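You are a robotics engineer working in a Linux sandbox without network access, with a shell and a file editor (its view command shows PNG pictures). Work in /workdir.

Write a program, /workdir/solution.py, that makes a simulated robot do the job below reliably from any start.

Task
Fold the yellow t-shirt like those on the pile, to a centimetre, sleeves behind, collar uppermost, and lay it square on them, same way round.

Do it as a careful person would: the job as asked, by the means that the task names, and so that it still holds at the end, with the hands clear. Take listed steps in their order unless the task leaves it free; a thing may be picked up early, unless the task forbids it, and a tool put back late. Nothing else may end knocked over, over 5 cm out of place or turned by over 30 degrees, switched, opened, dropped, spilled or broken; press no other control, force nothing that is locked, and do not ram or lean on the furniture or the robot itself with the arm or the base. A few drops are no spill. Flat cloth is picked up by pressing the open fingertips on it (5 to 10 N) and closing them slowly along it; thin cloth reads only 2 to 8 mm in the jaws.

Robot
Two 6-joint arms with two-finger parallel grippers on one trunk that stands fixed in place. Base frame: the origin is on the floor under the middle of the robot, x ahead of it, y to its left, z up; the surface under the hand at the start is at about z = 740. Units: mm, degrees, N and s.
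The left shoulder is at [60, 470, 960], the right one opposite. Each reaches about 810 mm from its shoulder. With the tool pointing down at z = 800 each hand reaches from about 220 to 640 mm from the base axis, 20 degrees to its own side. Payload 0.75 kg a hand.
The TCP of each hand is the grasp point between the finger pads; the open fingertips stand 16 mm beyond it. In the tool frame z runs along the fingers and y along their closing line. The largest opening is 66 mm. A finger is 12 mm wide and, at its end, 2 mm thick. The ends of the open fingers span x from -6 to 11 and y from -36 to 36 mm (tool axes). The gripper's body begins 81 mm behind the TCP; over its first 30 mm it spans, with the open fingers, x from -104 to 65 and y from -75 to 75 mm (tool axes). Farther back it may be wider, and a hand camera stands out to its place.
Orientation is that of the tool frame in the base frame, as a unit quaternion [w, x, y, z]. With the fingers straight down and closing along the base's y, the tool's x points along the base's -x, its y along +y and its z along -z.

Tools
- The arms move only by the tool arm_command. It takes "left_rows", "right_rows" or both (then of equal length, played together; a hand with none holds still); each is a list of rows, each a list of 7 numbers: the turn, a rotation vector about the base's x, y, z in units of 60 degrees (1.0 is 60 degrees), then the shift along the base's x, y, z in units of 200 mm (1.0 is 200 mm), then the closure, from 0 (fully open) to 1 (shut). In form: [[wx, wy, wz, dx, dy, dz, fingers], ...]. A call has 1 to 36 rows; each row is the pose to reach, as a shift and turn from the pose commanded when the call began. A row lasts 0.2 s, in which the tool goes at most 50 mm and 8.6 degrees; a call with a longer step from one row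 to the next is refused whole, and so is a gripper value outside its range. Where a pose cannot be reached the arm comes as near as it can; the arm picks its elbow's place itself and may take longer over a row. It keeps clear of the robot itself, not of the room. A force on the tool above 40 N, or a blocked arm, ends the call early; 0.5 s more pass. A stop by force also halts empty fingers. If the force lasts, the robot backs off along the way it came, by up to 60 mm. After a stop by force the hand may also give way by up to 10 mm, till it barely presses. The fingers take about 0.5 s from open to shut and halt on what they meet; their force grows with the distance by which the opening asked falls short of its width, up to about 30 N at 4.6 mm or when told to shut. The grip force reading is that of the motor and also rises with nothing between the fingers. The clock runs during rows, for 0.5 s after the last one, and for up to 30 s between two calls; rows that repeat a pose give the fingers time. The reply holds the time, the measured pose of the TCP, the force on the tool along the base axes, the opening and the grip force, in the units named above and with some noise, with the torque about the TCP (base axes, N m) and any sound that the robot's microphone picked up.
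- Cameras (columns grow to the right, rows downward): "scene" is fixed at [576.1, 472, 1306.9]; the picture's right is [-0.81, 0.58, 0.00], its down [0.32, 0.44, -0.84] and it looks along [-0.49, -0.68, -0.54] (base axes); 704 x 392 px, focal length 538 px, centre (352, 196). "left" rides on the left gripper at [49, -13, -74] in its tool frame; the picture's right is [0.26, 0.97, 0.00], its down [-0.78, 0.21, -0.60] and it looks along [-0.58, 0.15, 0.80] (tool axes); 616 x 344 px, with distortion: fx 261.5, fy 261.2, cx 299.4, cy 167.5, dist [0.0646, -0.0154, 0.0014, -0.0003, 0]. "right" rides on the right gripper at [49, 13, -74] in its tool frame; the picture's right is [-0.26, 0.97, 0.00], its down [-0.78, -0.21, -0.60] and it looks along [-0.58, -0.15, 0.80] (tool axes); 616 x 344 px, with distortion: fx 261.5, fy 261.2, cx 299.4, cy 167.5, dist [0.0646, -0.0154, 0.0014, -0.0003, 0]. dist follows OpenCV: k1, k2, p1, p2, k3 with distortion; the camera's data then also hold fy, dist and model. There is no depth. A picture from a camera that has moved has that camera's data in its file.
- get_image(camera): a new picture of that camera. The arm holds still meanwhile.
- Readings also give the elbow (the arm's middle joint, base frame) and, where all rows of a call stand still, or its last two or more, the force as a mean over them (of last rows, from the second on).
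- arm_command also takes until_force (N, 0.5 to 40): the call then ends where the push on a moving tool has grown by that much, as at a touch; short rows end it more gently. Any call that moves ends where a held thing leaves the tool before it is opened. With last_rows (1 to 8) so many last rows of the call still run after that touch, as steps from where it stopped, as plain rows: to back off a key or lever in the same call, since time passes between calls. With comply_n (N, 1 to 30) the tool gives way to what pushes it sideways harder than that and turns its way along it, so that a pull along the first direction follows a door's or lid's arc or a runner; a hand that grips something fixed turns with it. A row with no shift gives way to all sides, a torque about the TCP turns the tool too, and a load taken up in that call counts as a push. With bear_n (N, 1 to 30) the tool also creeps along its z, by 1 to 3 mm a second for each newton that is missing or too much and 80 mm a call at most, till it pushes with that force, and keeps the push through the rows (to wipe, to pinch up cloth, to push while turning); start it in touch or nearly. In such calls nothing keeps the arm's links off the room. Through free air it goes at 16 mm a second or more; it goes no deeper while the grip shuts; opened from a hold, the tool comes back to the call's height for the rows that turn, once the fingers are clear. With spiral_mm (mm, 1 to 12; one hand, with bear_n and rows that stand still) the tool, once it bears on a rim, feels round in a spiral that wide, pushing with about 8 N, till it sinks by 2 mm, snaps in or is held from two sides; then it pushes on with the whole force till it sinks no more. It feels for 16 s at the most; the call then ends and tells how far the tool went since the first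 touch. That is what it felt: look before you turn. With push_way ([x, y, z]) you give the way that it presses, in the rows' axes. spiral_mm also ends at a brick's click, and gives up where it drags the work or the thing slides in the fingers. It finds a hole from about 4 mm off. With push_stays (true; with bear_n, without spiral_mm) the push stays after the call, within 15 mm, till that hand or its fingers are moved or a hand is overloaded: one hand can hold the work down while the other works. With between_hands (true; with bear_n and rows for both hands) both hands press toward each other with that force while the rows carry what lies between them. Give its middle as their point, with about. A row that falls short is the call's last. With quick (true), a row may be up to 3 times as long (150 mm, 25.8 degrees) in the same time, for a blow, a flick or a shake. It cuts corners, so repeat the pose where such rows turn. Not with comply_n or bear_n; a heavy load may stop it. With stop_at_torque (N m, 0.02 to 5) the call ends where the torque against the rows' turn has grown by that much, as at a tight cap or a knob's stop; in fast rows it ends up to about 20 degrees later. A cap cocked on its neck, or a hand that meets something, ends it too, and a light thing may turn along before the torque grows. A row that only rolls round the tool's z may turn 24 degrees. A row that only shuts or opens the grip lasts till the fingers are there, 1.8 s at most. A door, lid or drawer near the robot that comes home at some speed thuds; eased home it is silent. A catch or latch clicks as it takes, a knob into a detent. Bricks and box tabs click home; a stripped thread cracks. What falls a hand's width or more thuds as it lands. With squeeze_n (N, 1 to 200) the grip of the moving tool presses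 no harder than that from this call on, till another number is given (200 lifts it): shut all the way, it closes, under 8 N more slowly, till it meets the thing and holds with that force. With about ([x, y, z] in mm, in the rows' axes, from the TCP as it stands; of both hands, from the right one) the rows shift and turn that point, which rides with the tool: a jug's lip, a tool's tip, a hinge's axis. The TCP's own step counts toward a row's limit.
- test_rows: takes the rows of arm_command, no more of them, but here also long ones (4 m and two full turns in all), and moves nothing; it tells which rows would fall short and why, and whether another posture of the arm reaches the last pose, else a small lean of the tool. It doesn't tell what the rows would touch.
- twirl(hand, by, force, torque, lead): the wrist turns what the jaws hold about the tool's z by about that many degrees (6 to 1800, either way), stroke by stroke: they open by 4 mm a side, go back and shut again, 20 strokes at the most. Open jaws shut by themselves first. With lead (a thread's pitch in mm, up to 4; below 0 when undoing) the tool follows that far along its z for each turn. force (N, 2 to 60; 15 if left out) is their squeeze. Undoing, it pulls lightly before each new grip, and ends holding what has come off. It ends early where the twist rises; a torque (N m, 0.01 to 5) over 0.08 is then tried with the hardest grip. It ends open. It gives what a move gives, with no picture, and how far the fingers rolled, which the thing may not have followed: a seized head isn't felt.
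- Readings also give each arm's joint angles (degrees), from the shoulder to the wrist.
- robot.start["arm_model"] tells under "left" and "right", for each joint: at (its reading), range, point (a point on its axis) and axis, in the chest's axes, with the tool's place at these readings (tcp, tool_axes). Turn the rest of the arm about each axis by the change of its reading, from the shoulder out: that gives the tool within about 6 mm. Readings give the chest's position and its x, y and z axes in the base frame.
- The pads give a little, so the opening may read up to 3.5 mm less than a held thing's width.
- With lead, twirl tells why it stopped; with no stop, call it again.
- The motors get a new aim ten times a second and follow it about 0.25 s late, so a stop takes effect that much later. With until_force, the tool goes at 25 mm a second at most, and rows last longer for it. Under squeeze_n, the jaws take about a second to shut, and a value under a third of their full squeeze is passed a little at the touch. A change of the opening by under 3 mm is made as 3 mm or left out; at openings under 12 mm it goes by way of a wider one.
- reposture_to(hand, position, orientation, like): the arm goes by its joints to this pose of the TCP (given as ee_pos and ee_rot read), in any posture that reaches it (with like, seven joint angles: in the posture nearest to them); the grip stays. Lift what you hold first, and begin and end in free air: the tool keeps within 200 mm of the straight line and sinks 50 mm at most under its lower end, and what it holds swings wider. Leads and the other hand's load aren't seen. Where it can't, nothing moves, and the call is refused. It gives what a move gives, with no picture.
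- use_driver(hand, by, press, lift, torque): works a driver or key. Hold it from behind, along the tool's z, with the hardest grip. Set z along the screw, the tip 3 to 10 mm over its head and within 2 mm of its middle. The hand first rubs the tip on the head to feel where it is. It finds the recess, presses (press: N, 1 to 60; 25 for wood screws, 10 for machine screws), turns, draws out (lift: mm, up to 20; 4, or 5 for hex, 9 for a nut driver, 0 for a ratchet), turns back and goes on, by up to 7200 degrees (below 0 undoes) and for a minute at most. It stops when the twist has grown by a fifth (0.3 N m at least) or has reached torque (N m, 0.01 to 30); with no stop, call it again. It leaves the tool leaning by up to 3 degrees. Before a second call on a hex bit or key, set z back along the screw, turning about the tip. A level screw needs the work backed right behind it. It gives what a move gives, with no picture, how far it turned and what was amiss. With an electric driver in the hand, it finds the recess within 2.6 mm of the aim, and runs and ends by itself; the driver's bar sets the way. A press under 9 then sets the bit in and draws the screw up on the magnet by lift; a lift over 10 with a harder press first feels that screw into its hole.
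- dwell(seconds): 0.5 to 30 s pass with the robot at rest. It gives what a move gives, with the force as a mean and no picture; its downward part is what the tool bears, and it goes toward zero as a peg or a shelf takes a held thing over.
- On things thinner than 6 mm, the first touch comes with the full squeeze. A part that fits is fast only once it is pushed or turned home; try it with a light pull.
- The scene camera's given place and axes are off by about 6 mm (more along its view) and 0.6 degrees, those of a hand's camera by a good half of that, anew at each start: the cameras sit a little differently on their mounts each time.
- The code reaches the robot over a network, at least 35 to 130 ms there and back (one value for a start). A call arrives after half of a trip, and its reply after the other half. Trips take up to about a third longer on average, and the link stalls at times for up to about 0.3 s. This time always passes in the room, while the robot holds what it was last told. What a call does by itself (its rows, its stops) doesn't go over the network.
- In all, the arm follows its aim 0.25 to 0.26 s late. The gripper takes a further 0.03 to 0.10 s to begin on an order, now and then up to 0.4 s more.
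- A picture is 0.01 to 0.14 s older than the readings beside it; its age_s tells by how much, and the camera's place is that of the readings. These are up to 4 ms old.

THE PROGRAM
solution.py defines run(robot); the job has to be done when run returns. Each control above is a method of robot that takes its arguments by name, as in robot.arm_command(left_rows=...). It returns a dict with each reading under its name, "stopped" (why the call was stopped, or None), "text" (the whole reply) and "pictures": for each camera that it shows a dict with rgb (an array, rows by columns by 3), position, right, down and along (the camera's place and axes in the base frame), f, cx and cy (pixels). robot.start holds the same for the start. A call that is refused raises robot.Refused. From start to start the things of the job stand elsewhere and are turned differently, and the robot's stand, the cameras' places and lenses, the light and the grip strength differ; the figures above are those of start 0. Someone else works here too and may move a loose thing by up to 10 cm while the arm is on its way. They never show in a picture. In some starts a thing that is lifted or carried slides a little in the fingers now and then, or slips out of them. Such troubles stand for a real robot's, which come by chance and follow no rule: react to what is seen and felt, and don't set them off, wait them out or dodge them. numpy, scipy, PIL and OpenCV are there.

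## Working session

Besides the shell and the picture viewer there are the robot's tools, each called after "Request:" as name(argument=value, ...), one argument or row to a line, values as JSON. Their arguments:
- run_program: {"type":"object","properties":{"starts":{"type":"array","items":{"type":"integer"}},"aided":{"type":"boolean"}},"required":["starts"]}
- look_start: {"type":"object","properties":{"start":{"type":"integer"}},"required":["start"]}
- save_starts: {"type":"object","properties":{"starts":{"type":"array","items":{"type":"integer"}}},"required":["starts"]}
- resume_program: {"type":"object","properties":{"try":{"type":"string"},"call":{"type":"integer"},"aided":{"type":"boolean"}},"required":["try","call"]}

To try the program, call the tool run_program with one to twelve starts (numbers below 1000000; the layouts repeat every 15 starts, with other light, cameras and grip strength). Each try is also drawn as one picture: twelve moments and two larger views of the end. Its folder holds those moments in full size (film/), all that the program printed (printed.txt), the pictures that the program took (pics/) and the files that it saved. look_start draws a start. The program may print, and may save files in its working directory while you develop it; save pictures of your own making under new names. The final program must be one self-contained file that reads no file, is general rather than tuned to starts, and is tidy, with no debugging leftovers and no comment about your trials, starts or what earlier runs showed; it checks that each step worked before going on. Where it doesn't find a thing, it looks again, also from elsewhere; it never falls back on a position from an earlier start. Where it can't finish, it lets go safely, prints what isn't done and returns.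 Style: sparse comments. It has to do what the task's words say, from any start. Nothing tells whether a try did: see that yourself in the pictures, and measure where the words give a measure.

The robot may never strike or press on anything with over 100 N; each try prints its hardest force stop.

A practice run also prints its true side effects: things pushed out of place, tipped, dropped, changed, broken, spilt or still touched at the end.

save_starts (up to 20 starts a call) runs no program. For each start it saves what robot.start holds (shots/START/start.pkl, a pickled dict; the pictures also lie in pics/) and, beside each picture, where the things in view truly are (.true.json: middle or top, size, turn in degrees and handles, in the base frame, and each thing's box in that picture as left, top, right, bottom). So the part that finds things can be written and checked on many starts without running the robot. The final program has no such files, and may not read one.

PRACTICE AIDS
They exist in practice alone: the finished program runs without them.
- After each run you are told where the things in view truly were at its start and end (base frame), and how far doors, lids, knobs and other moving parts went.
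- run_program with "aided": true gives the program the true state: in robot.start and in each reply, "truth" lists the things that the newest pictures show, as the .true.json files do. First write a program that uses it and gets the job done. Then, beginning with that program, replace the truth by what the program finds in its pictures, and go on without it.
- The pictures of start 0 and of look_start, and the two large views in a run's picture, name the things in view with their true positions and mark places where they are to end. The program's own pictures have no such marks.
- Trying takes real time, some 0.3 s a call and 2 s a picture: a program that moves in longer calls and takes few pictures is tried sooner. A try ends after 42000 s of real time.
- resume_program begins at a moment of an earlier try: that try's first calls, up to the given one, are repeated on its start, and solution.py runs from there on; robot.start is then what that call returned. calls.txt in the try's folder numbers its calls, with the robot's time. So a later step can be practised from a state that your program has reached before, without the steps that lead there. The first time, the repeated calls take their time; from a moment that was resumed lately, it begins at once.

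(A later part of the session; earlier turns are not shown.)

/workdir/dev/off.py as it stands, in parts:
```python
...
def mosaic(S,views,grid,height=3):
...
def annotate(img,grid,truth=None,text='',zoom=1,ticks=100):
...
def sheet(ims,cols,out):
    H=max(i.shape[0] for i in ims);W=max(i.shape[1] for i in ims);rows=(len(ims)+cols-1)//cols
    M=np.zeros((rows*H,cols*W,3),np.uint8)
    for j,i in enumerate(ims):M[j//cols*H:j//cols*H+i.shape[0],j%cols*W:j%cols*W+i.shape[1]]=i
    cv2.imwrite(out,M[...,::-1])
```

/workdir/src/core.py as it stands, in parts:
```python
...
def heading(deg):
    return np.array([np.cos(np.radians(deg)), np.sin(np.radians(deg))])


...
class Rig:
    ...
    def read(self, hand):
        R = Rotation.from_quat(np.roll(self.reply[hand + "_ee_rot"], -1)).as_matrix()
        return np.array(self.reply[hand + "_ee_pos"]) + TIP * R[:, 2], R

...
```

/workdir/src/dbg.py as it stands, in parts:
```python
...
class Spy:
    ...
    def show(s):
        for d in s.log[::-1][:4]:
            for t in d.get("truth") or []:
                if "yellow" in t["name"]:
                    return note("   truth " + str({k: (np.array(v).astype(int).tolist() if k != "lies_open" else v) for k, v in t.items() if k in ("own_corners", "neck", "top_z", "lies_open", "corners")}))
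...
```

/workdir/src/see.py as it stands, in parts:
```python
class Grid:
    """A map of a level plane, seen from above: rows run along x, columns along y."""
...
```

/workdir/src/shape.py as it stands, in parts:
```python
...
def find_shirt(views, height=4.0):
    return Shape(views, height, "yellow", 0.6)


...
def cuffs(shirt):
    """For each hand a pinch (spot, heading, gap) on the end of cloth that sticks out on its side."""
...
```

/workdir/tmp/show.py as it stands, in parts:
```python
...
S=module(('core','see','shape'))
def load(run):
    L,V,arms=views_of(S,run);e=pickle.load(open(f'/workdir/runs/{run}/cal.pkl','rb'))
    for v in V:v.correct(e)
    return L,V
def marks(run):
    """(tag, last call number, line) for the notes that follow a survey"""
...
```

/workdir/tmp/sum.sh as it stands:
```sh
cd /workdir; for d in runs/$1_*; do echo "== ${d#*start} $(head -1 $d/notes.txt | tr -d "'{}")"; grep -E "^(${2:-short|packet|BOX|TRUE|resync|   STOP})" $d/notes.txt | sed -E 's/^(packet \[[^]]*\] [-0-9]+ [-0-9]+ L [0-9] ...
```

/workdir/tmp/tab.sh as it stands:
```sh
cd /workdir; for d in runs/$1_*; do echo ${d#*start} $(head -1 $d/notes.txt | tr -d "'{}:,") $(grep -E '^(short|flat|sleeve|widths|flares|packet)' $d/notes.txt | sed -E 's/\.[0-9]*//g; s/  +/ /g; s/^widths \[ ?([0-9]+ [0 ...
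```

```bash
cd /workdir; cat > tmp/heap.py <<'E'
exec(open('/workdir/tmp/show.py').read().split("if __name__")[0])
ims=[]
for run in sys.argv[1:]:
    L,V=load(run);M=marks(run);t,n,l=[m for m in M if m[0]=='cuffs'][0]
    W=[v for v in V if n-5<=v.n<=n+2 and v.camera!='scene'];print(run,[(v.n,v.camera) for v in W])
    sh=S.find_shirt(W,10);c=sh.middle
    g=S.Grid(c-170,c+170,0.6)
    im,px=annotate(mosaic(S,W,g,10),g,W[-1].truth,run)
    for p in sh.rim:cv2.circle(im,px(p),1,(0,255,0))
    for h,(p,a,gap) in S.cuffs(sh).items():
        for s in(1,-1):cv2.circle(im,px(p+s*gap/2*S.heading(a)),5,(255,0,255),2)
    ims.append(im)
sheet(ims,2,'/workdir/tmp/a.png')
E
python tmp/heap.py 033_start156 031_start141; grep -A14 '^cuffs' runs/033_start156/notes.txt | head -16 | cut -c1-200;  grep -A12 '^cuffs' runs/031_start141/notes.txt | head -13 | cut -c1-200; grep -h '^cal' runs/03[13]_*/notes.txt | tr '\n' ' '
```

```text
033_start156 [(21, 'right'), (23, 'left'), (24, 'right'), (26, 'left')]
031_start141 [(21, 'right'), (23, 'left'), (24, 'right'), (26, 'left')]
cuffs [(array([390., 241.]), -128, 42), (array([502., 104.]), 30, 62)]
[27] t=66.7 r=11 rows=16 | l [386 243 875] F[-1 -1  2] o42.0 | r [489 102 883] F[-9 -8  0] o62.5
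[28] t=68.0 r=4 rows=3 | l [385 243 791] F[ 0 -1  4] o42.0 | r [487 108 805] F[2 2 2] o62.5
[29] t=69.4 r=37 rows=4 | l [386 241 743] F[-4  2 19] o42.0 | r [484 108 755] F[-9 -8  8] o62.5
[30] t=71.6 r=88 rows=10 | l [387 242 743] F[ 0  1 11] o21.0 | r [488 117 755] F[4 4 4] o31.8
   !! right hand out of reach, approached as far as the arm can: row 3 (row 3: joint 6 at its end (1 is at the shoulder); short by 2.0 mm and 3.0 degrees)
[31] t=73.7 r=69 rows=7 | l [380 245 758] F[ 3 -2 -5] o4.5 | r [479 105 737] F[ 8  9 -8] o2.2
[32] t=81.5 r=243 rows=33 | l [281 245 844] F[ 0  0 -4] o39.2 | r [ 279 -197  835] F[ 0  0 -5] o39.2
[33] t=84.1 r=21 rows=9 | l [ 439  221 1076] F[-8  6 -5] o66.0 | r [ 434 -197 1061] F[-9 -6 -5] o65.8
resync right [-2.  1. -6.] t: 85.0 left_ee_pos: [439.7, 219.3, 1091.5] left_ee_rot: [-0.057, 0.79, 0.61, 0.
[37] t=88.5 r=8 rows=12 | l [ 230   29 1056] F[-6 10 -4] o66.0 | r [ 290 -312 1072] F[4 3 4] o65.8
   truth {'corners': [[371, -177, 741], [296, 140, 751], [245, 115, 750], [238, -209, 745]], 'top_z': 796, 'own_corners': [[296, 140, 751], [324, -3, 741], [275, -182, 779], [308, 106, 749]], 'lies_op
hem [396.  16.] 30.9 9.6 380.0
[40] t=91.7 r=6 rows=4 | l [ 231   28 1056] F[ 1 -3  3] o33.0 | r [ 291 -311 1066] F[5 4 4] o32.8
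[41] t=94.9 r=8 rows=12 | l [ 438  219 1074] F[-5  5 -4] o66.0 | r [ 436 -201 1060] F[-7 -7 -5] o65.8
--
cuffs [(array([387., 251.]), -130, 42), (array([501., 107.]), 30, 62)]
[27] t=67.6 r=11 rows=16 | l [379 254 876] F[1 0 3] o42.2 | r [482 110 881] F[-8 -9  0] o62.9
[28] t=68.8 r=5 rows=3 | l [378 255 793] F[ 0 -1  2] o42.2 | r [479 114 802] F[3 1 2] o62.9
[29] t=70.2 r=29 rows=4 | l [381 252 743] F[-6  5 17] o42.2 | r [480 114 755] F[-10 -12  12] o62.9
[30] t=72.6 r=92 rows=8 | l [376 254 761] F[ 3 -1 -5] o4.1 | r [477 109 738] F[ 6  6 -6] o3.0
[31] t=80.2 r=215 rows=33 | l [280 243 846] F[ 1  0 -4] o40.0 | r [ 275 -195  837] F[-2  0 -4] o39.6
[32] t=82.6 r=6 rows=9 | l [ 436  223 1078] F[-7  7 -5] o65.9 | r [ 437 -197 1070] F[-9 -7 -6] o65.9
[35] t=85.8 r=7 rows=12 | l [ 228   35 1060] F[-3  8 -2] o65.9 | r [ 293 -310 1078] F[4 4 4] o65.9
   truth {'corners': [[556, -110, 746], [556, 185, 742], [292, 228, 755], [296, -198, 742]], 'top_z': 773, 'own_corners': [[556, 185, 742], [556, -110, 746], [306, -194, 741], [314, 222, 743]], 'lies_
hem [566.  36.] 0.4 0.9 0.0
SHIFTED -26
hem [566.  36.] 0.4 0.9 0.0
[38] t=91.0 r=10 rows=11 | l [537 184 871] F[-6  4  0] o38.1 | r [ 539 -111  868] F[-10  -8   0] o38.1
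cal [10, 426] cal [40, 1523] cal [893, 639] cal [757, 684] cal [903, 1087] cal [804, 967] cal [689, 555] cal [999, 720] cal [782, 835] cal [809, 967] cal [690, 738] cal [628, 611] cal [685, 607] cal [7, 423] cal [42, 1525] cal [693, 476] cal [765, 773] cal [823, 884] cal [811, 821] cal [836, 861] cal [753, 104] cal [792, 753] cal [732, 843] cal [766, 872] cal [535, 729] cal [847, 833] 
```

View /workdir/tmp/a.png

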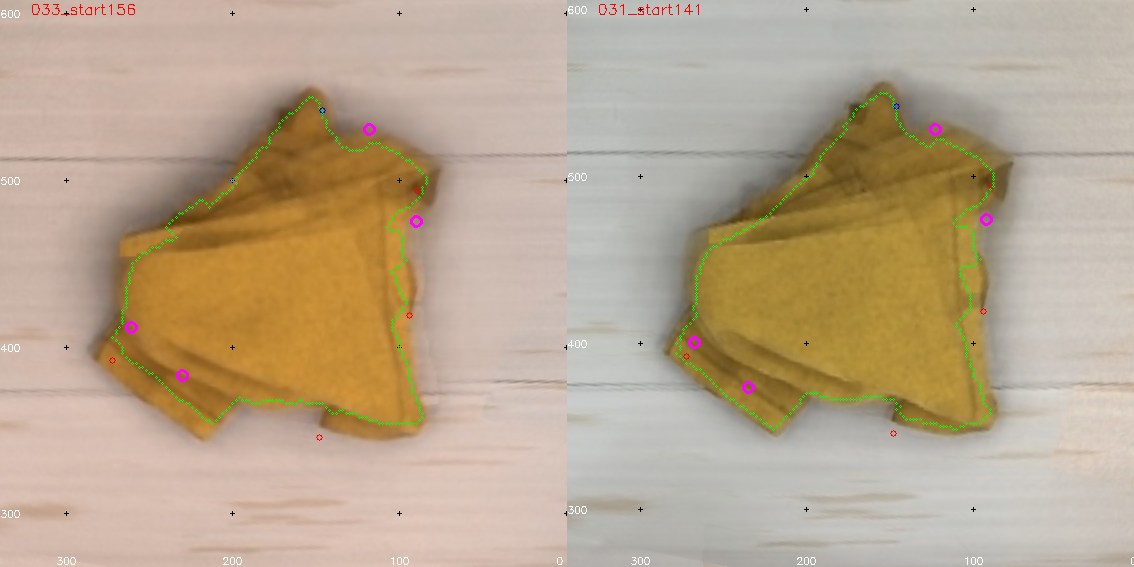

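```bash
cd /workdir; sh tmp/sum.sh 033 'STACK|BOX|TRUE' | cut -c1-330; python - <<'E'
import pickle
L=pickle.load(open('/workdir/runs/033_start151/log.pkl','rb'))
for d in L[::-1]:
    T=d.get('truth')
    if T and any('yellow' in t['name'] for t in T):
        for t in T: print(t)
        break
E
python tmp/show.py 4 1.6 hem 033_start155 033_start161
```

```text
== 130 send: 112, brush: 0.6, more: 0
STACK [ 33. -14.] 100 66 [ 436. -221.] 20.9 0;TRUE [[74, -92], [79, 76], [-105, 79], [-99, -91]] neck [81, -14] top 833;BOX u -40 91 w -93 24 slab2 [0. 0.];widths [76 75 74 72 67 56] [70 72 71 75 85 89 ]
== 151 send: 123, brush: 0.6, more: 0
STACK [-3. -4.] 202 184 [ 480. -196.] 32.8 196;TRUE [[86, -93], [83, 81], [-98, 86], [-109, -84]] neck [95, -10] top 833;BOX u -109 99 w -102 91 slab2 [0. 0.];widths [79 83 82 85 88 90 ] [72 76 81 83 82 80]
== 152 send: 112, brush: 0.2, more: 0
STACK [-4. 10.] 211 192 [ 383. -214.] 15.7 336;TRUE [[102, -72], [77, 109], [-108, 95], [-107, -88]] neck [104, 24] top 832;BOX u -105 110 w -91 117 slab2 [0. 0.];widths [86 80 76 79 79 81] [83 87 87 88 88 92 ]
== 153 send: 123, brush: 0.2, more: 0
STACK [ 1. -2.] 193 172 [ 387. -238.] 19.3 132;TRUE [[94, -78], [89, 75], [-93, 88], [-99, -83]] neck [96, 3] top 835;BOX u -99 103 w -96 96 slab2 [0. 0.];widths [68 72 75 84 91 98] [81 84 80 73 59 59]
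== 154 send: 112, brush: 0.6, more: 0
STACK [4. 2.] 199 188 [ 337. -271.] 20 296;TRUE [[93, -83], [89, 98], [-96, 88], [-98, -83]] neck [101, 8] top 830;BOX u -112 93 w -96 102 slab2 [0. 0.];widths [79 78 76 76 76 75 ] [86 84 79 79 83 84]
== 155 send: 123, brush: 0.6, more: 0
STACK [ 1. -9.] 185 165 [ 348. -216.] 12.2 0;TRUE [[88, -83], [94, 60], [-89, 84], [-96, -86]] neck [90, -11] top 834;BOX u -98 94 w -98 82 slab2 [0. 0.];widths [ 71 74 78 87 97 103 ] [71 73 75 72 58 51 ]
== 156 send: 112, brush: 0.2, more: 14
== 157 send: 123, brush: 0.2, more: 14
STACK [-0. -7.] 196 175 [ 429. -224.] 32.5 80;TRUE [[95, -78], [84, 80], [-95, 80], [-96, -87]] neck [93, -2] top 834;BOX u -95 107 w -106 75 slab2 [0. 0.];widths [74 77 79 84 91 97] [74 76 79 79 76 72]
== 158 send: 112, brush: 0.6, more: 14
STACK [ 1. -2.] 198 160 [ 411. -209.] 19.9 0;TRUE [[91, -81], [84, 87], [-91, 81], [-103, -68]] neck [92, 3] top 834;BOX u -99 106 w -91 83 slab2 [0. 0.];widths [78 73 74 74 72 70 ] [78 78 75 76 75 74 ]
== 159 send: 123, brush: 0.6, more: 14
STACK [ 3. -2.] 188 189 [ 333. -171.] -13.2 136;TRUE [[94, 90], [-82, 84], [-97, -77], [67, -102]] neck [92, 10] top 834;BOX u -96 101 w -103 106 slab2 [0. 0.];widths [69 72 75 80 87 92 ] [70 78 78 77 69 61]
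== 160 send: 112, brush: 0.2, more: 14
STACK [ 0. -6.] 194 158 [ 433. -217.] 30.9 0;TRUE [[92, -81], [78, 82], [-99, 63], [-95, -82]] neck [94, 0] top 834;BOX u -98 101 w -98 80 slab2 [0. 0.];widths [77 75 70 74 74 76 ] [76 74 71 69 65 56 ]
== 161 send: 123, brush: 0.2, more: 14
STACK [-3. -3.] 195 189 [ 431. -221.] 27.4 232;TRUE [[92, -67], [72, 100], [-100, 85], [-101, -86]] neck [92, 12] top 833;BOX u -102 100 w -99 103 slab2 [0. 0.];widths [73 66 77 85 94 99 ] [72 77 78 76 67 60]
{'name': 'small yellow t-shirt', 'centre': [533.0, -184.0, 813.0], 'corners': [[645.0, -260.0, 811.0], [620.0, -88.0, 822.0], [439.0, -109.0, 805.0], [451.0, -277.0, 814.0]], 'top_z': 833.0, 'own_corners': [[609.0, -117.0, 809.0], [593.0, -213.0, 809.0], [524.0, -213.0, 806.0], [577.0, -199.0, 817.0]], 'lies_open': 0.31, 'neck': [643.0, -177.0, 803.0]}
{'name': 'folded small t-shirt', 'centre': [547.0, -179.0, 791.0], 'size': [180.0, 199.0, 20.0], 'yaw': -83.0, 'tilt': 0, 'foot_top_z': [781.0, 801.0]}
{'name': 'folded small t-shirt', 'centre': [548.0, -176.0, 770.0], 'size': [180.0, 199.0, 20.0], 'yaw': -81.0, 'tilt': 0, 'foot_top_z': [758.0, 783.0]}
{'name': 'folded small t-shirt', 'centre': [544.0, -179.0, 750.0], 'size': [180.0, 199.0, 20.0], 'yaw': -84.0, 'tilt': 0, 'foot_top_z': [737.0, 762.0]}
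```

View /workdir/tmp/a.png

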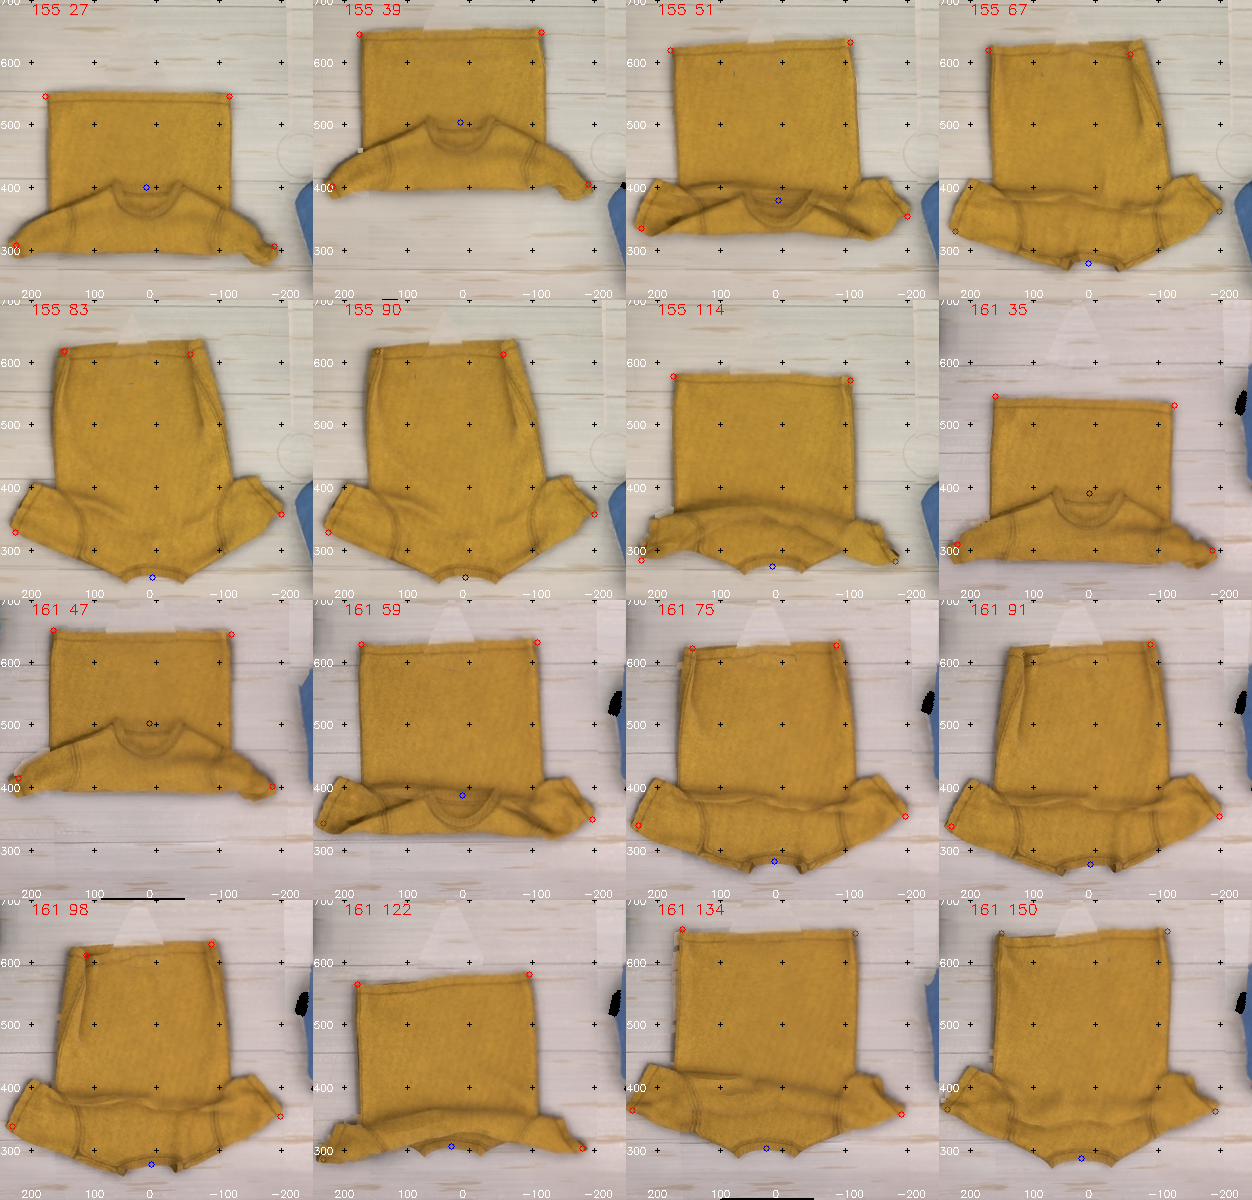

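```bash
cd /workdir; awk '/^\[5[2-9]\]|^\[6[0-7]\]/' runs/033_start155/notes.txt | cut -c1-130; echo; awk '/^\[(6[0-9]|7[0-9]|8[0-9])\]/' runs/033_start161/notes.txt | cut -c1-130; echo; grep -A17 -m1 '^short' runs/033_start154/notes.txt | cut -c1-130
```

```text
[54] t=102.7 r=9 rows=12 | l [405 258 940] F[ 5 -4  1] o66.0 | r [589  -9 840] F[-8 -4  2] o0.0
[55] t=104.2 r=11 rows=5 | r [595  -5 746] F[-7 -5 13] o0.0
[56] t=107.2 r=43 rows=12 | l [388  82 761] F[ 5 -7 -5] o66.0
[57] t=111.6 r=83 rows=19 | l [251  67 873] F[-1  0 -4] o66.0
[58] t=113.2 r=17 rows=5 | l [270 206 943] F[ 4 -5 -1] o66.0 | r [597 -68 866] F[10  5 -4] o0.0
[59] t=116.0 r=6 rows=11 | l [594  15 846] F[-7  4  4] o0.0 | r [ 418 -203  936] F[ 6  5 -2] o66.0
[60] t=117.5 r=13 rows=5 | l [599   9 752] F[-6  4 11] o0.0
[61] t=120.5 r=46 rows=12 | r [388 -28 757] F[ 7  9 -4] o66.0
[62] t=124.9 r=67 rows=19 | r [251 -33 866] F[ 2  0 -4] o66.0
[63] t=126.5 r=21 rows=5 | l [596  72 876] F[ 8 -5 -4] o0.0 | r [ 274 -173  937] F[ 3  5 -2] o66.0
[64] t=129.2 r=6 rows=10 | l [ 440  223 1071] F[ 8 -6  2] o66.0 | r [ 441 -188 1064] F[-9 -7 -5] o66.0
[67] t=132.5 r=8 rows=12 | l [ 232   35 1062] F[-3  6 -2] o66.0 | r [ 294 -299 1076] F[4 3 4] o66.0

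[62] t=125.7 r=10 rows=12 | l [415 251 944] F[ 4 -4  0] o65.8 | r [602 -18 851] F[-8 -6  2] o0.0
[63] t=127.3 r=11 rows=5 | r [607 -14 750] F[-6 -4  9] o0.0
[64] t=130.4 r=46 rows=12 | l [388  70 764] F[ 5 -7 -4] o65.8
[65] t=134.8 r=76 rows=19 | l [252  62 871] F[ 1 -2 -4] o65.8
[66] t=136.4 r=17 rows=5 | l [278 204 941] F[ 4 -4 -2] o65.8 | r [606 -77 879] F[10  4 -5] o0.0
[67] t=139.1 r=6 rows=10 | l [593   8 845] F[-7  5  2] o0.0 | r [ 420 -201  940] F[ 7  4 -1] o66.0
[68] t=140.7 r=12 rows=5 | l [594   5 745] F[-5  5 11] o0.0
[69] t=143.7 r=57 rows=12 | r [395 -26 761] F[ 5  9 -4] o66.0
[70] t=148.2 r=76 rows=19 | r [254 -26 874] F[ 0  1 -5] o66.0
[71] t=149.8 r=19 rows=5 | l [594  66 870] F[ 8 -5 -4] o0.0 | r [ 274 -164  941] F[5 6 0] o66.0
[72] t=152.4 r=6 rows=10 | l [ 449  210 1073] F[ 8 -6  3] o65.5 | r [ 440 -192 1070] F[-10  -8  -7] o66.0
[75] t=155.7 r=7 rows=12 | l [ 233   21 1060] F[-5 10 -3] o65.5 | r [ 291 -300 1080] F[4 3 4] o66.0
[78] t=160.6 r=10 rows=12 | l [411 246 943] F[ 5 -3  1] o65.5 | r [597 -11 851] F[-8 -5  2] o0.0
[79] t=162.2 r=11 rows=5 | r [602  -7 750] F[-8 -5 10] o0.0
[80] t=165.3 r=42 rows=12 | l [383  65 764] F[ 5 -8 -3] o65.5
[81] t=169.7 r=68 rows=19 | l [253  58 870] F[ 0 -1 -4] o65.5
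[82] t=171.3 r=17 rows=5 | l [279 200 941] F[ 5 -5  0] o65.5 | r [603 -68 878] F[10  5 -4] o0.0
[83] t=174.1 r=6 rows=10 | l [588  -2 847] F[-7  4  2] o0.0 | r [ 413 -206  940] F[ 7  5 -1] o66.0
[84] t=175.7 r=11 rows=5 | l [588  -4 745] F[-4  4  9] o0.0
[85] t=178.7 r=39 rows=12 | r [391 -30 761] F[ 6  8 -4] o66.0
[86] t=183.1 r=69 rows=19 | r [254 -30 875] F[ 0  1 -4] o66.0
[87] t=184.7 r=19 rows=5 | l [590  59 871] F[ 8 -5 -4] o0.0 | r [ 275 -169  941] F[5 6 0] o66.0
[88] t=187.4 r=6 rows=10 | l [ 449  211 1071] F[12 -9  4] o66.0 | r [ 440 -192 1071] F[-10  -7  -6] o66.0

short 5 [68. 66.]
[54] t=112.7 r=10 rows=12 | l [414 249 939] F[ 6 -4  0] o65.5 | r [604  -9 847] F[-8 -4  4] o0.0
[55] t=114.4 r=15 rows=5 | r [608  -6 750] F[-6 -4 14] o0.0
[56] t=117.6 r=51 rows=12 | l [392  70 761] F[ 5 -8 -4] o65.5
[57] t=122.1 r=78 rows=19 | l [260  57 869] F[ 0 -2 -4] o65.5
[58] t=123.8 r=16 rows=5 | l [280 198 940] F[ 4 -5 -1] o65.5 | r [609 -68 871] F[ 9  5 -4] o0.0
[59] t=126.5 r=6 rows=10 | l [600  14 845] F[-8  4  2] o0.0 | r [ 426 -196  939] F[ 6  4 -1] o66.1
[60] t=128.2 r=12 rows=5 | l [602   9 745] F[-6  4 11] o0.0
[61] t=131.2 r=56 rows=12 | r [392 -18 759] F[ 5  9 -4] o66.1
[62] t=135.8 r=80 rows=19 | r [255 -20 871] F[ 1  1 -4] o66.1
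[63] t=137.4 r=28 rows=5 | l [602  71 870] F[ 8 -5 -3] o0.0 | r [ 280 -160  937] F[ 4  6 -1] o66.1
[64] t=140.1 r=6 rows=10 | l [ 451  218 1070] F[11 -8  4] o65.9 | r [ 449 -178 1065] F[-9 -6 -5] o66.1
[67] t=143.8 r=7 rows=12 | l [ 239   26 1060] F[-5  9 -5] o65.9 | r [ 303 -289 1077] F[4 4 3] o66.1
   truth {'corners': [[643, -92, 747], [633, 171, 746], [345, 242, 742], [362, -203, 747]], 'top_z': 767, 'own_corners': [[633, 17
hem [629.  26.] 0.7 4.0 0.0
short 3 [19. 14.]
[70] t=149.2 r=11 rows=12 | l [416 254 941] F[ 2 -2  0] o65.9 | r [604 -11 847] F[-7 -5  3] o0.0
[71] t=150.9 r=14 rows=5 | r [608  -8 749] F[-5 -5 12] o0.0
```

```bash
cd /workdir; for d in runs/03[13]_*; do echo ${d#runs/} $(grep -E '^(hem|short)' $d/notes.txt | sed -E 's/^hem \[[^]]*\] [-0-9.]+ ([0-9.]+) .*/\1/; s/short [0-9]+ //; s/\. +/ /; s/\.\]/]/' | uniq | tr '\n' ' '); done
```

```text
031_start130 2.2 1.8 2.6 2.2 2.1 [82 74] 4.7 [14 20] 4.2 [30 9] 7.2 5.3
031_start136 0.7 1.4 1.7 [73 68] 1.9 [ 7 -3] 1.9
031_start137 1.3 2.2 1.6 [71 67] 2.4 [19 10] 2.2 [14 9] 2.2
031_start138 2.4 2.3 1.9 [69 60] 2.9 [7 2] 2.9 2.4
031_start139 1.2 1.7 1.5 [72 66] 2.1 [6 2] 2.1
031_start140 1.2 1.0 1.1 [74 64] 4.2 [18 3] 2.5 [17 9] 2.5
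031_start141 0.9 1.5 1.2 [70 65] 1.3 [6 3] 1.3
031_start142 0.6 1.2 1.5 [66 60] 1.8 [-0 -4] 1.8
031_start143 1.0 1.3 [72 68] 4.0 [22 15] 4.2 [14 10] 4.2
031_start145 1.7 1.6 1.8 [65 61] 2.5 [-5 1] 2.5
031_start147 0.9 1.7 1.3 [71 69] 2.5 [14 5] 1.8 [8 8] 1.8 2.4
031_start150 0.8 2.1 1.0 [94 73] 3.1 [51 17] 4.7 [12 22] 4.7 4.6
033_start130 2.6 2.5 2.4 [75 74] 4.6 [9 8] 4.6
033_start151 1.1 1.5 1.2 [92 78] 1.7 [55 12] 1.7 [4 2] 1.7 1.1
033_start152 1.1 1.5 1.1 [91 77] 1.8 [19 9] 1.5 [13 6] 1.5 2.7 1.9
033_start153 1.4 1.3 1.2 [70 65] 1.9 [18 6] 1.2 [13 7] 1.2 1.4
033_start154 1.4 1.7 1.6 [68 66] 4.0 [19 14] 3.6 [7 2] 3.6
033_start155 1.0 1.3 1.5 [63 54] 7.1 [26 14] 8.7 2.0 1.4 [ 4 -1] 1.4
033_start156 9.6 10.6 10.8 11.2 9.1 8.0 9.6 9.7 9.6
033_start157 1.4 1.6 1.8 [71 66] 2.1 [3 4] 2.1
033_start158 1.4 1.8 1.4 1.6 [72 69] 2.1 [5 4] 2.1
033_start159 1.0 1.4 1.8 [73 70] 1.7 [7 4] 1.7
033_start160 1.7 1.6 1.9 [62 57] 3.7 [13 -5] 4.4 [6 6] 4.4
033_start161 1.7 2.0 [63 56] 5.9 [20 15] 9.5 2.5 1.6 [29 28] 3.4 [15 20] 2.9 [12 17] 2.9
```

```bash
cd /workdir; for r in 031 033; do for d in runs/${r}_*; do echo ${d#runs/} $(grep -E '^(sleeve|widths|packet|STACK)' $d/notes.txt | sed -E 's/\.[0-9]*//g; s/  +/ /g; s/\[ /[/g; s/ \]/]/g; s/^widths \[([^]]*)\] \[([^]]*)\]/(\1|\2)/; s/sleeve/s/; s/^packet .* L ([0-9]+) W ([0-9]+).*/P\1x\2/; s/^STACK \[[^]]*\] ([0-9]+) ([0-9]+).*/S\1x\2/' | uniq | tr '\n' ' '); done; done | sed -E 's/\(([0-9 ]+)\|[0-9 ]+\) s/(\1) s/'
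```

```text
031_start130 s [134 187 28] -21 (85 82 71 69 67 66) s [107 166 44] -23 (85 80 71 68 65 62|54 59 39 65 94 106) (77 71 67 71 74 77|65 68 73 72 57 50) P180x150
031_start136 s [126 177 19] -21 (82 78 76 78 90 127) s [118 188 22] -24 (80 80 76 76 90 126|85 85 79 85 87 89) (83 84 80 80 78 70|80 81 77 81 83 85) P187x172 P188x169 P195x192 S195x192
031_start137 s [127 178 13] -21 (87 81 79 80 80 80) s [117 177 18] -26 (83 79 77 80 80 80|77 77 77 75 105 124) (82 77 76 75 76 76|77 78 80 79 77 74) P198x168 P205x201 S205x201
031_start138 s [124 185 19] -21 (85 82 79 78 87 126) s [122 181 15] -26 (79 78 77 78 89 127|81 79 78 77 103 120) (79 79 78 79 74 62|82 80 77 76 106 115) (77 78 78 82 83 76|84 81 78 73 63 57) P190x168 P192x193 S192x193
031_start139 s [118 178 19] -21 (73 76 76 77 79 78) s [121 178 25] -23 (71 76 76 77 77 78|78 76 73 72 96 121) (72 75 75 77 78 78|82 80 76 75 68 62) P187x162 P182x157 P194x196 S194x196
031_start140 s [134 174 21] -21 (88 77 72 73 73 73) s [119 182 21] -23 (86 79 74 73 75 74|79 78 77 78 84 85) P186x175 P198x202 S198x202
031_start141 s [123 181 13] -21 (78 77 76 76 76 77) s [118 185 19] -23 (76 75 76 76 76 77|83 84 79 77 111 134) (79 77 77 78 79 80|82 84 81 77 68 60) P194x171 P194x169 P200x200 S200x200
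031_start142 s [119 181 16] -21 (81 78 76 77 80 80) s [116 182 31] -24 (77 76 76 79 80 82|82 83 82 86 91 95) (71 76 78 88 96 102|88 87 81 74 54 43) P195x170 P194x170 P196x205 S196x205
031_start143 s [119 178 15] -21 (69 76 74 77 86 118) s [130 181 18] -23 (67 73 74 77 86 116|90 86 81 74 110 115) (82 83 79 77 82 106|77 75 75 73 65 67) (83 82 79 77 75 73|77 76 77 75 69 71) P193x174 P194x172 P207x201 S207x201
031_start145 s [120 178 14] -21 (82 82 80 82 83 86) s [122 178 26] -26 (78 80 80 82 83 84|79 75 69 67 86 113) (78 78 76 78 82 86|80 80 77 75 70 64) P189x166 P188x165 P198x190 S198x190
031_start147 s [124 178 17] -21 (69 71 69 69 83 120) s [132 179 23] -19 (73 77 73 70 83 117|75 71 67 67 99 104) (71 75 70 70 87 97|76 74 71 68 61 52) (71 74 71 72 66 58|76 73 72 69 65 56) P185x150 P186x150 P190x164 S190x164
031_start150 s [131 179 21] -21 (76 71 77 84 91 95) s [133 175 27] -22 (78 77 81 86 91 95|77 76 73 78 122 131) (77 78 82 91 100 109|78 77 75 73 65 56) (81 77 74 74 68 64|75 79 81 86 87 84) P192x172 P194x170 P203x197 S203x197
033_start130 s [126 178 15] -18 (76 73 70 70 88 104) s [112 164 37] -14 (76 73 70 72 90 108|69 66 43 76 85 88) (76 75 74 72 67 56|70 72 71 75 85 89) P178x160 P179x155 P100x66 S100x66
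033_start151 s [126 185 20] -18 (81 87 85 89 93 97) s [120 182 20] -29 (73 79 81 87 92 97|77 74 78 80 96 132) (79 83 82 85 88 90|72 76 81 83 82 80) P197x181 P200x182 P202x184 S202x184
033_start152 s [128 182 10] -18 (88 80 76 79 79 81) s [117 182 22] -21 (86 80 76 79 79 81|83 87 87 88 88 92) P204x187 P211x192 S211x192
033_start153 s [125 185 14] -18 (77 79 79 87 90 94) s [122 180 23] -21 (75 77 79 87 90 94|72 74 78 81 88 94) (68 72 75 84 91 98|81 84 80 73 59 59) P190x170 P190x171 P193x172 S193x172
033_start154 s [123 181 23] -18 (83 78 76 76 76 75) s [123 178 22] -19 (79 78 76 76 76 75|86 84 79 79 83 84) P190x174 P192x173 P199x188 S199x188
033_start155 s [119 185 26] -18 (81 82 82 87 92 95) s [113 176 29] -24 (81 82 81 86 90 91|60 65 75 80 91 96) (71 74 78 87 97 103|71 73 75 72 58 51) P184x161 P185x165 S185x165
033_start156
033_start157 s [125 183 16] -18 (78 80 81 86 92 98) s [121 173 23] -23 (76 80 81 86 92 96|71 72 75 75 87 127) (74 77 79 84 91 97|74 76 79 79 76 72) P190x173 P192x173 P196x175 S196x175
033_start158 s [120 182 19] -18 (82 79 79 82 83 85) s [126 172 22] -22 (76 75 77 80 81 81|78 74 68 67 101 108) (78 73 74 74 72 70|78 78 75 76 75 74) P186x157 P185x157 P198x160 S198x160
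033_start159 s [126 180 12] -18 (73 75 78 83 88 91) s [116 177 33] -19 (71 75 78 83 88 91|70 73 78 86 94 100) (69 72 75 80 87 92|70 78 78 77 69 61) P188x176 P189x176 P188x189 S188x189
033_start160 s [129 181 26] -18 (88 81 79 78 76 76) s [118 171 25] -23 (88 83 79 78 76 74|66 66 63 62 99 108) (77 75 70 74 74 76|76 74 71 69 65 56) P186x154 P194x158 S194x158
033_start161 s [123 185 20] -18 (81 77 84 91 96 102) s [112 171 31] -24 (81 75 84 91 94 100|64 64 71 76 85 89) (73 66 77 85 94 99|72 77 78 76 67 60) P194x182 P194x181 P195x189 S195x189
```

```bash
cd /workdir; WIDE=1 python tmp/show.py 4 1.5 flat-1,widths0,widths1,packet0 033_start152 033_start160 033_start158 033_start157
```

```text
(no output)
```

View /workdir/tmp/a.png

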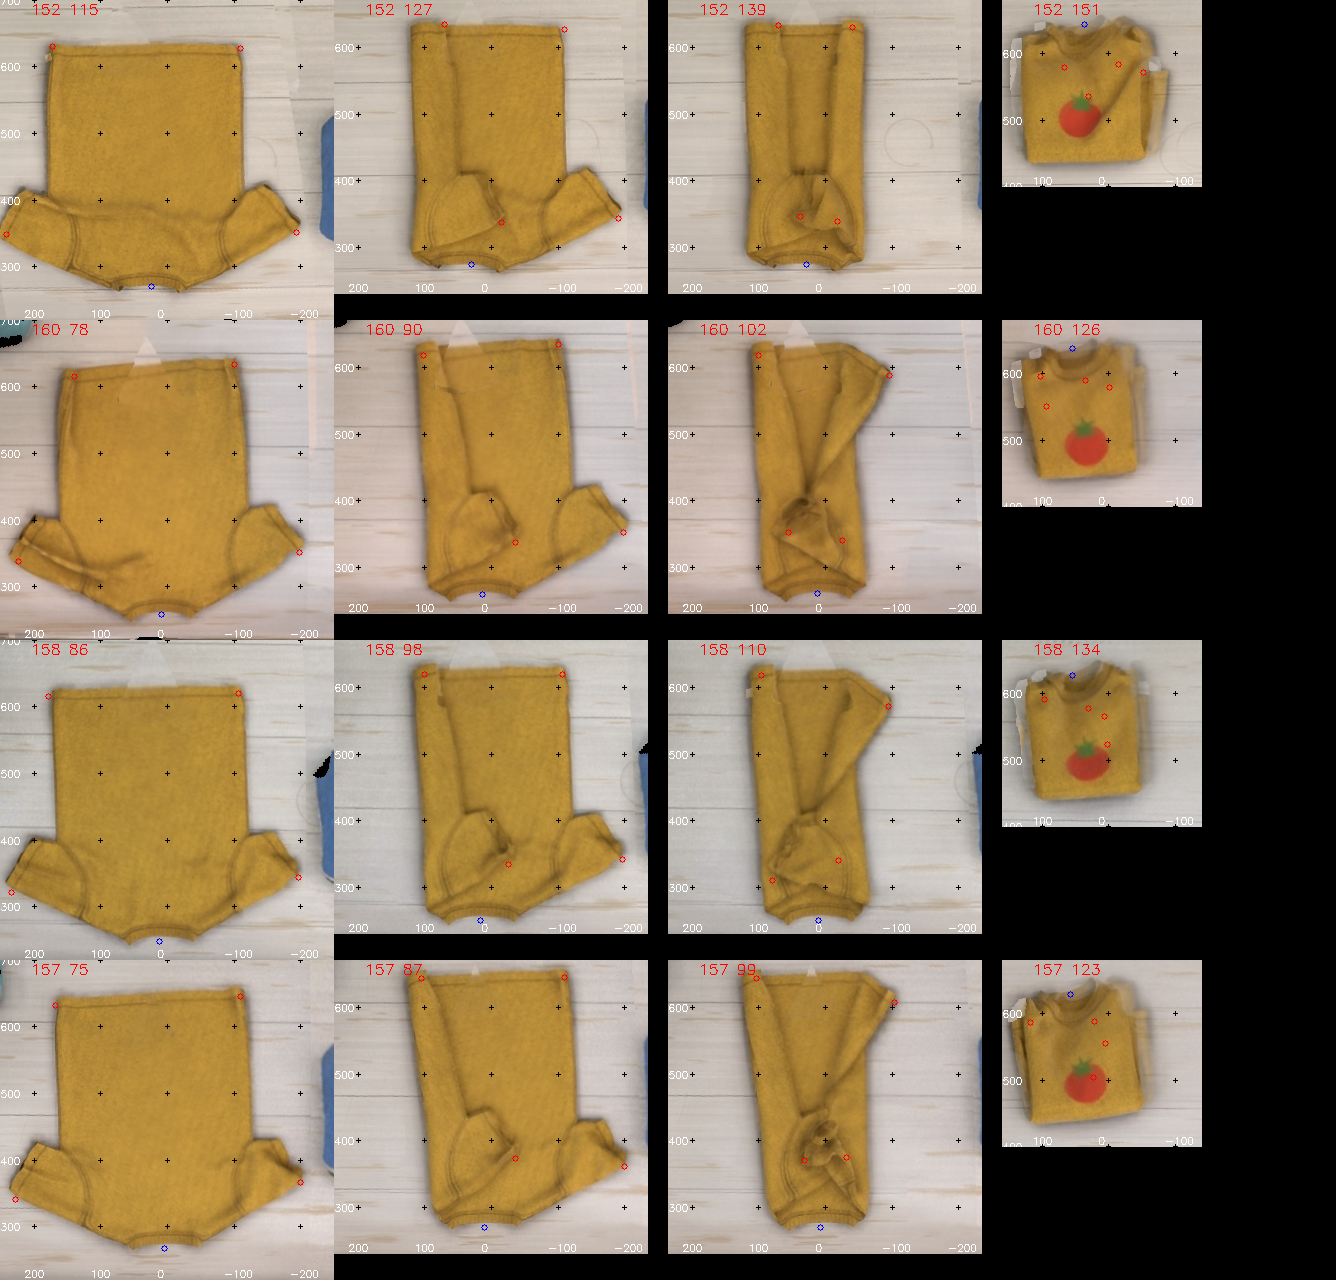

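```bash
cd /workdir; cat > tmp/reg.py <<'E'
import glob,re,numpy as np,pickle,sys
rows=[]
for d in sorted(glob.glob('runs/03[013]_*')+glob.glob('runs/028_*')):
    try:N=open(d+'/notes.txt').read().split('\n')
    except: continue
    var=eval(N[0]) if N[0].startswith('{') else {}
    k=0
    for i,l in enumerate(N):
        if l.startswith('sleeve'):
            u,w,sl,e=[float(x) for x in re.findall(r'-?\d+\.?\d*',l)]
            seg=[]
            for m in N[i+1:]:
                if m.startswith('widths'):break
                if m.startswith('sleeve'):seg=None;break
                seg.append(m)
            if seg is None or not m.startswith('widths'):continue
            calls=[c for c in seg if c.startswith('[')]
            h=[re.findall(r'\| ([lr]) \[([^]]*)\] F\[([^]]*)\] o([\d.]+)',c) for c in calls]
            one=[x[0] for x in h if len(x)==1]
            hand=one[0][0]
            W=np.array([float(x) for x in re.findall(r'-?\d+\.?\d*',m)]).reshape(2,-1)[int(hand=='r')]
            print(d[5:8],d[14:],hand,var.get('send',''),var.get('brush',''),int(u),int(w),int(sl),int(e),'o',[x[3] for x in one[2:4]],'z',[int(x[1].split()[2])-740 for x in one[1:4]],'Fz',one[1][2].split()[2],W.astype(int)[:5])
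E
python tmp/reg.py | tr -d "',[]" | sort -k3,3 -s | awk '$1>=30' 
```

```text
030 125 l   128 184 18 -26 o 2.0 1.8 z 2 19 47 Fz 10 87 79 78 79 90
030 126 l   139 177 17 -26 o 2.7 2.5 z 2 16 40 Fz 13 83 80 75 75 75
030 127 l   119 187 14 -26 o 2.2 2.2 z 3 20 45 Fz 10 81 74 77 80 81
030 128 l   132 182 15 -26 o 2.6 2.6 z 2 18 43 Fz 9 86 78 76 74 74
030 129 l   130 182 20 -26 o 3.7 3.7 z 3 17 41 Fz 13 87 74 76 81 84
030 131 l   121 181 13 -32 o 3.1 2.9 z 1 18 43 Fz 8 74 72 69 72 75
030 133 l   123 184 16 -32 o 2.9 2.9 z 1 16 41 Fz 12 77 70 72 75 78
030 134 l   125 183 10 -32 o 2.3 2.3 z 0 15 39 Fz 15 77 74 73 77 75
030 135 l   122 184 23 -32 o 2.3 2.3 z 1 17 53 Fz 12 66 58 62 69 96
030 136 l   141 180 18 -32 o 2.6 2.6 z 2 17 41 Fz 11 83 78 68 69 91
031 130 l   134 187 28 -21 o 3.1 2.9 z 3 17 44 Fz 14 85 82 71 69 67
031 136 l   126 177 19 -21 o 2.6 2.6 z 2 20 42 Fz 8 82 78 76 78 90
031 137 l   127 178 13 -21 o 3.5 3.5 z 1 17 41 Fz 11 87 81 79 80 80
031 138 l   124 185 19 -21 o 2.8 2.8 z 2 19 43 Fz 8 85 82 79 78 87
031 139 l   118 178 19 -21 o 2.4 2.4 z 0 18 41 Fz 10 73 76 76 77 79
031 140 l   134 174 21 -21 o 2.7 2.7 z 1 19 44 Fz 7 88 77 72 73 73
031 141 l   123 181 13 -21 o 3.0 3.0 z 2 19 42 Fz 7 78 77 76 76 76
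031 142 l   119 181 16 -21 o 3.4 3.4 z 3 22 46 Fz 8 81 78 76 77 80
031 143 l   119 178 15 -21 o 2.4 2.4 z 2 22 45 Fz 5 69 76 74 77 86
031 145 l   120 178 14 -21 o 3.5 3.5 z 3 20 45 Fz 11 82 82 80 82 83
031 147 l   124 178 17 -21 o 3.2 3.1 z 2 21 44 Fz 9 69 71 69 69 83
031 150 l   131 179 21 -21 o 3.1 2.7 z 0 14 38 Fz 14 76 71 77 84 91
033 130 l 112 0.6 126 178 15 -18 o 3.1 3.1 z 3 16 41 Fz 18 76 73 70 70 88
033 151 l 123 0.6 126 185 20 -18 o 3.6 3.6 z 2 17 41 Fz 10 81 87 85 89 93
033 152 l 112 0.2 128 182 10 -18 o 3.5 3.5 z 1 18 44 Fz 8 88 80 76 79 79
033 153 l 123 0.2 125 185 14 -18 o 2.6 2.6 z 2 20 46 Fz 6 77 79 79 87 90
033 154 l 112 0.6 123 181 23 -18 o 2.7 2.5 z 0 18 41 Fz 10 83 78 76 76 76
033 155 l 123 0.6 119 185 26 -18 o 2.5 2.3 z 2 21 44 Fz 6 81 82 82 87 92
033 157 l 123 0.2 125 183 16 -18 o 2.5 2.5 z 3 19 44 Fz 8 78 80 81 86 92
033 158 l 112 0.6 120 182 19 -18 o 2.8 2.5 z 2 21 41 Fz 6 82 79 79 82 83
033 159 l 123 0.6 126 180 12 -18 o 2.4 2.4 z 3 20 43 Fz 8 73 75 78 83 88
033 160 l 112 0.2 129 181 26 -18 o 3.5 3.5 z 4 21 46 Fz 10 88 81 79 78 76
033 161 l 123 0.2 123 185 20 -18 o 2.3 2.3 z 1 20 43 Fz 8 81 77 84 91 96
030 125 r   119 179 20 -34 o 2.2 2.2 z 1 15 43 Fz 10 72 71 69 68 97
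030 126 r   129 176 21 -34 o 1.6 1.6 z 1 17 51 Fz 4 75 80 71 69 87
030 127 r   124 177 20 -34 o 2.8 2.8 z 4 16 39 Fz 19  66  67  66  67 107
030 128 r   116 170 28 -34 o 2.6 2.6 z 2 19 51 Fz 8  67  67  67  71 115
030 129 r   124 178 19 -34 o 2.2 2.2 z 3 16 43 Fz 14  70  69  72  69 110
030 131 r   119 169 23 -40 o 3.4 2.3 z 2 17 46 Fz 12 66 66 65 65 94
030 133 r   128 176 19 -40 o 2.3 2.3 z 2 16 46 Fz 10 64 63 61 56 83
030 134 r   121 175 29 -40 o 3.4 3.4 z 3 16 44 Fz 13 66 63 64 63 98
030 135 r   120 182 22 -40 o 3.1 3.1 z 1 7 31 Fz 22 36 41 49 56 98
030 136 r   116 188 21 -40 o 2.9 2.6 z 2 21 50 Fz 9 72 74 74 70 84
031 130 r   107 166 44 -23 o 4.2 4.0 z 2 16 40 Fz 15 54 59 39 65 94
031 136 r   118 188 22 -24 o 2.3 2.1 z 2 18 48 Fz 9 85 85 79 85 87
031 137 r   117 177 18 -26 o 3.3 2.2 z 2 22 56 Fz 3  77  77  77  75 105
031 138 r   122 181 15 -26 o 2.4 2.4 z 0 14 39 Fz 14  81  79  78  77 103
031 139 r   121 178 25 -23 o 2.4 2.4 z 2 17 45 Fz 11 78 76 73 72 96
031 140 r   119 182 21 -23 o 2.7 2.7 z 0 14 43 Fz 12 79 78 77 78 84
031 141 r   118 185 19 -23 o 2.6 2.2 z 0 18 46 Fz 8  83  84  79  77 111
031 142 r   116 182 31 -24 o 1.8 1.8 z 4 18 42 Fz 15 82 83 82 86 91
031 143 r   130 181 18 -23 o 2.0 2.0 z 1 19 49 Fz 7  90  86  81  74 110
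031 145 r   122 178 26 -26 o 2.2 2.2 z 3 16 44 Fz 13 79 75 69 67 86
031 147 r   132 179 23 -19 o 2.0 1.8 z 1 14 41 Fz 15 75 71 67 67 99
031 150 r   133 175 27 -22 o 3.1 2.7 z 1 12 40 Fz 15  77  76  73  78 122
033 130 r 112 0.6 112 164 37 -14 o 4.6 4.6 z 2 15 38 Fz 14 69 66 43 76 85
033 151 r 123 0.6 120 182 20 -29 o 2.9 2.9 z 2 21 51 Fz 7 77 74 78 80 96
033 152 r 112 0.2 117 182 22 -21 o 1.6 1.4 z 3 21 57 Fz 3 83 87 87 88 88
033 153 r 123 0.2 122 180 23 -21 o 3.7 3.7 z 0 13 41 Fz 13 72 74 78 81 88
033 154 r 112 0.6 123 178 22 -19 o 2.3 2.3 z 2 18 43 Fz 10 86 84 79 79 83
033 155 r 123 0.6 113 176 29 -24 o 3.0 2.8 z 1 14 43 Fz 14 60 65 75 80 91
033 157 r 123 0.2 121 173 23 -23 o 2.5 2.3 z 4 18 40 Fz 12 71 72 75 75 87
033 158 r 112 0.6 126 172 22 -22 o 3.0 3.0 z 3 23 48 Fz 3  78  74  68  67 101
033 159 r 123 0.6 116 177 33 -19 o 2.2 2.2 z 5 19 45 Fz 10 70 73 78 86 94
033 160 r 112 0.2 118 171 25 -23 o 2.0 2.0 z 3 16 40 Fz 16 66 66 63 62 99
033 161 r 123 0.2 112 171 31 -24 o 3.0 3.0 z 3 19 48 Fz 6 64 64 71 76 85
```

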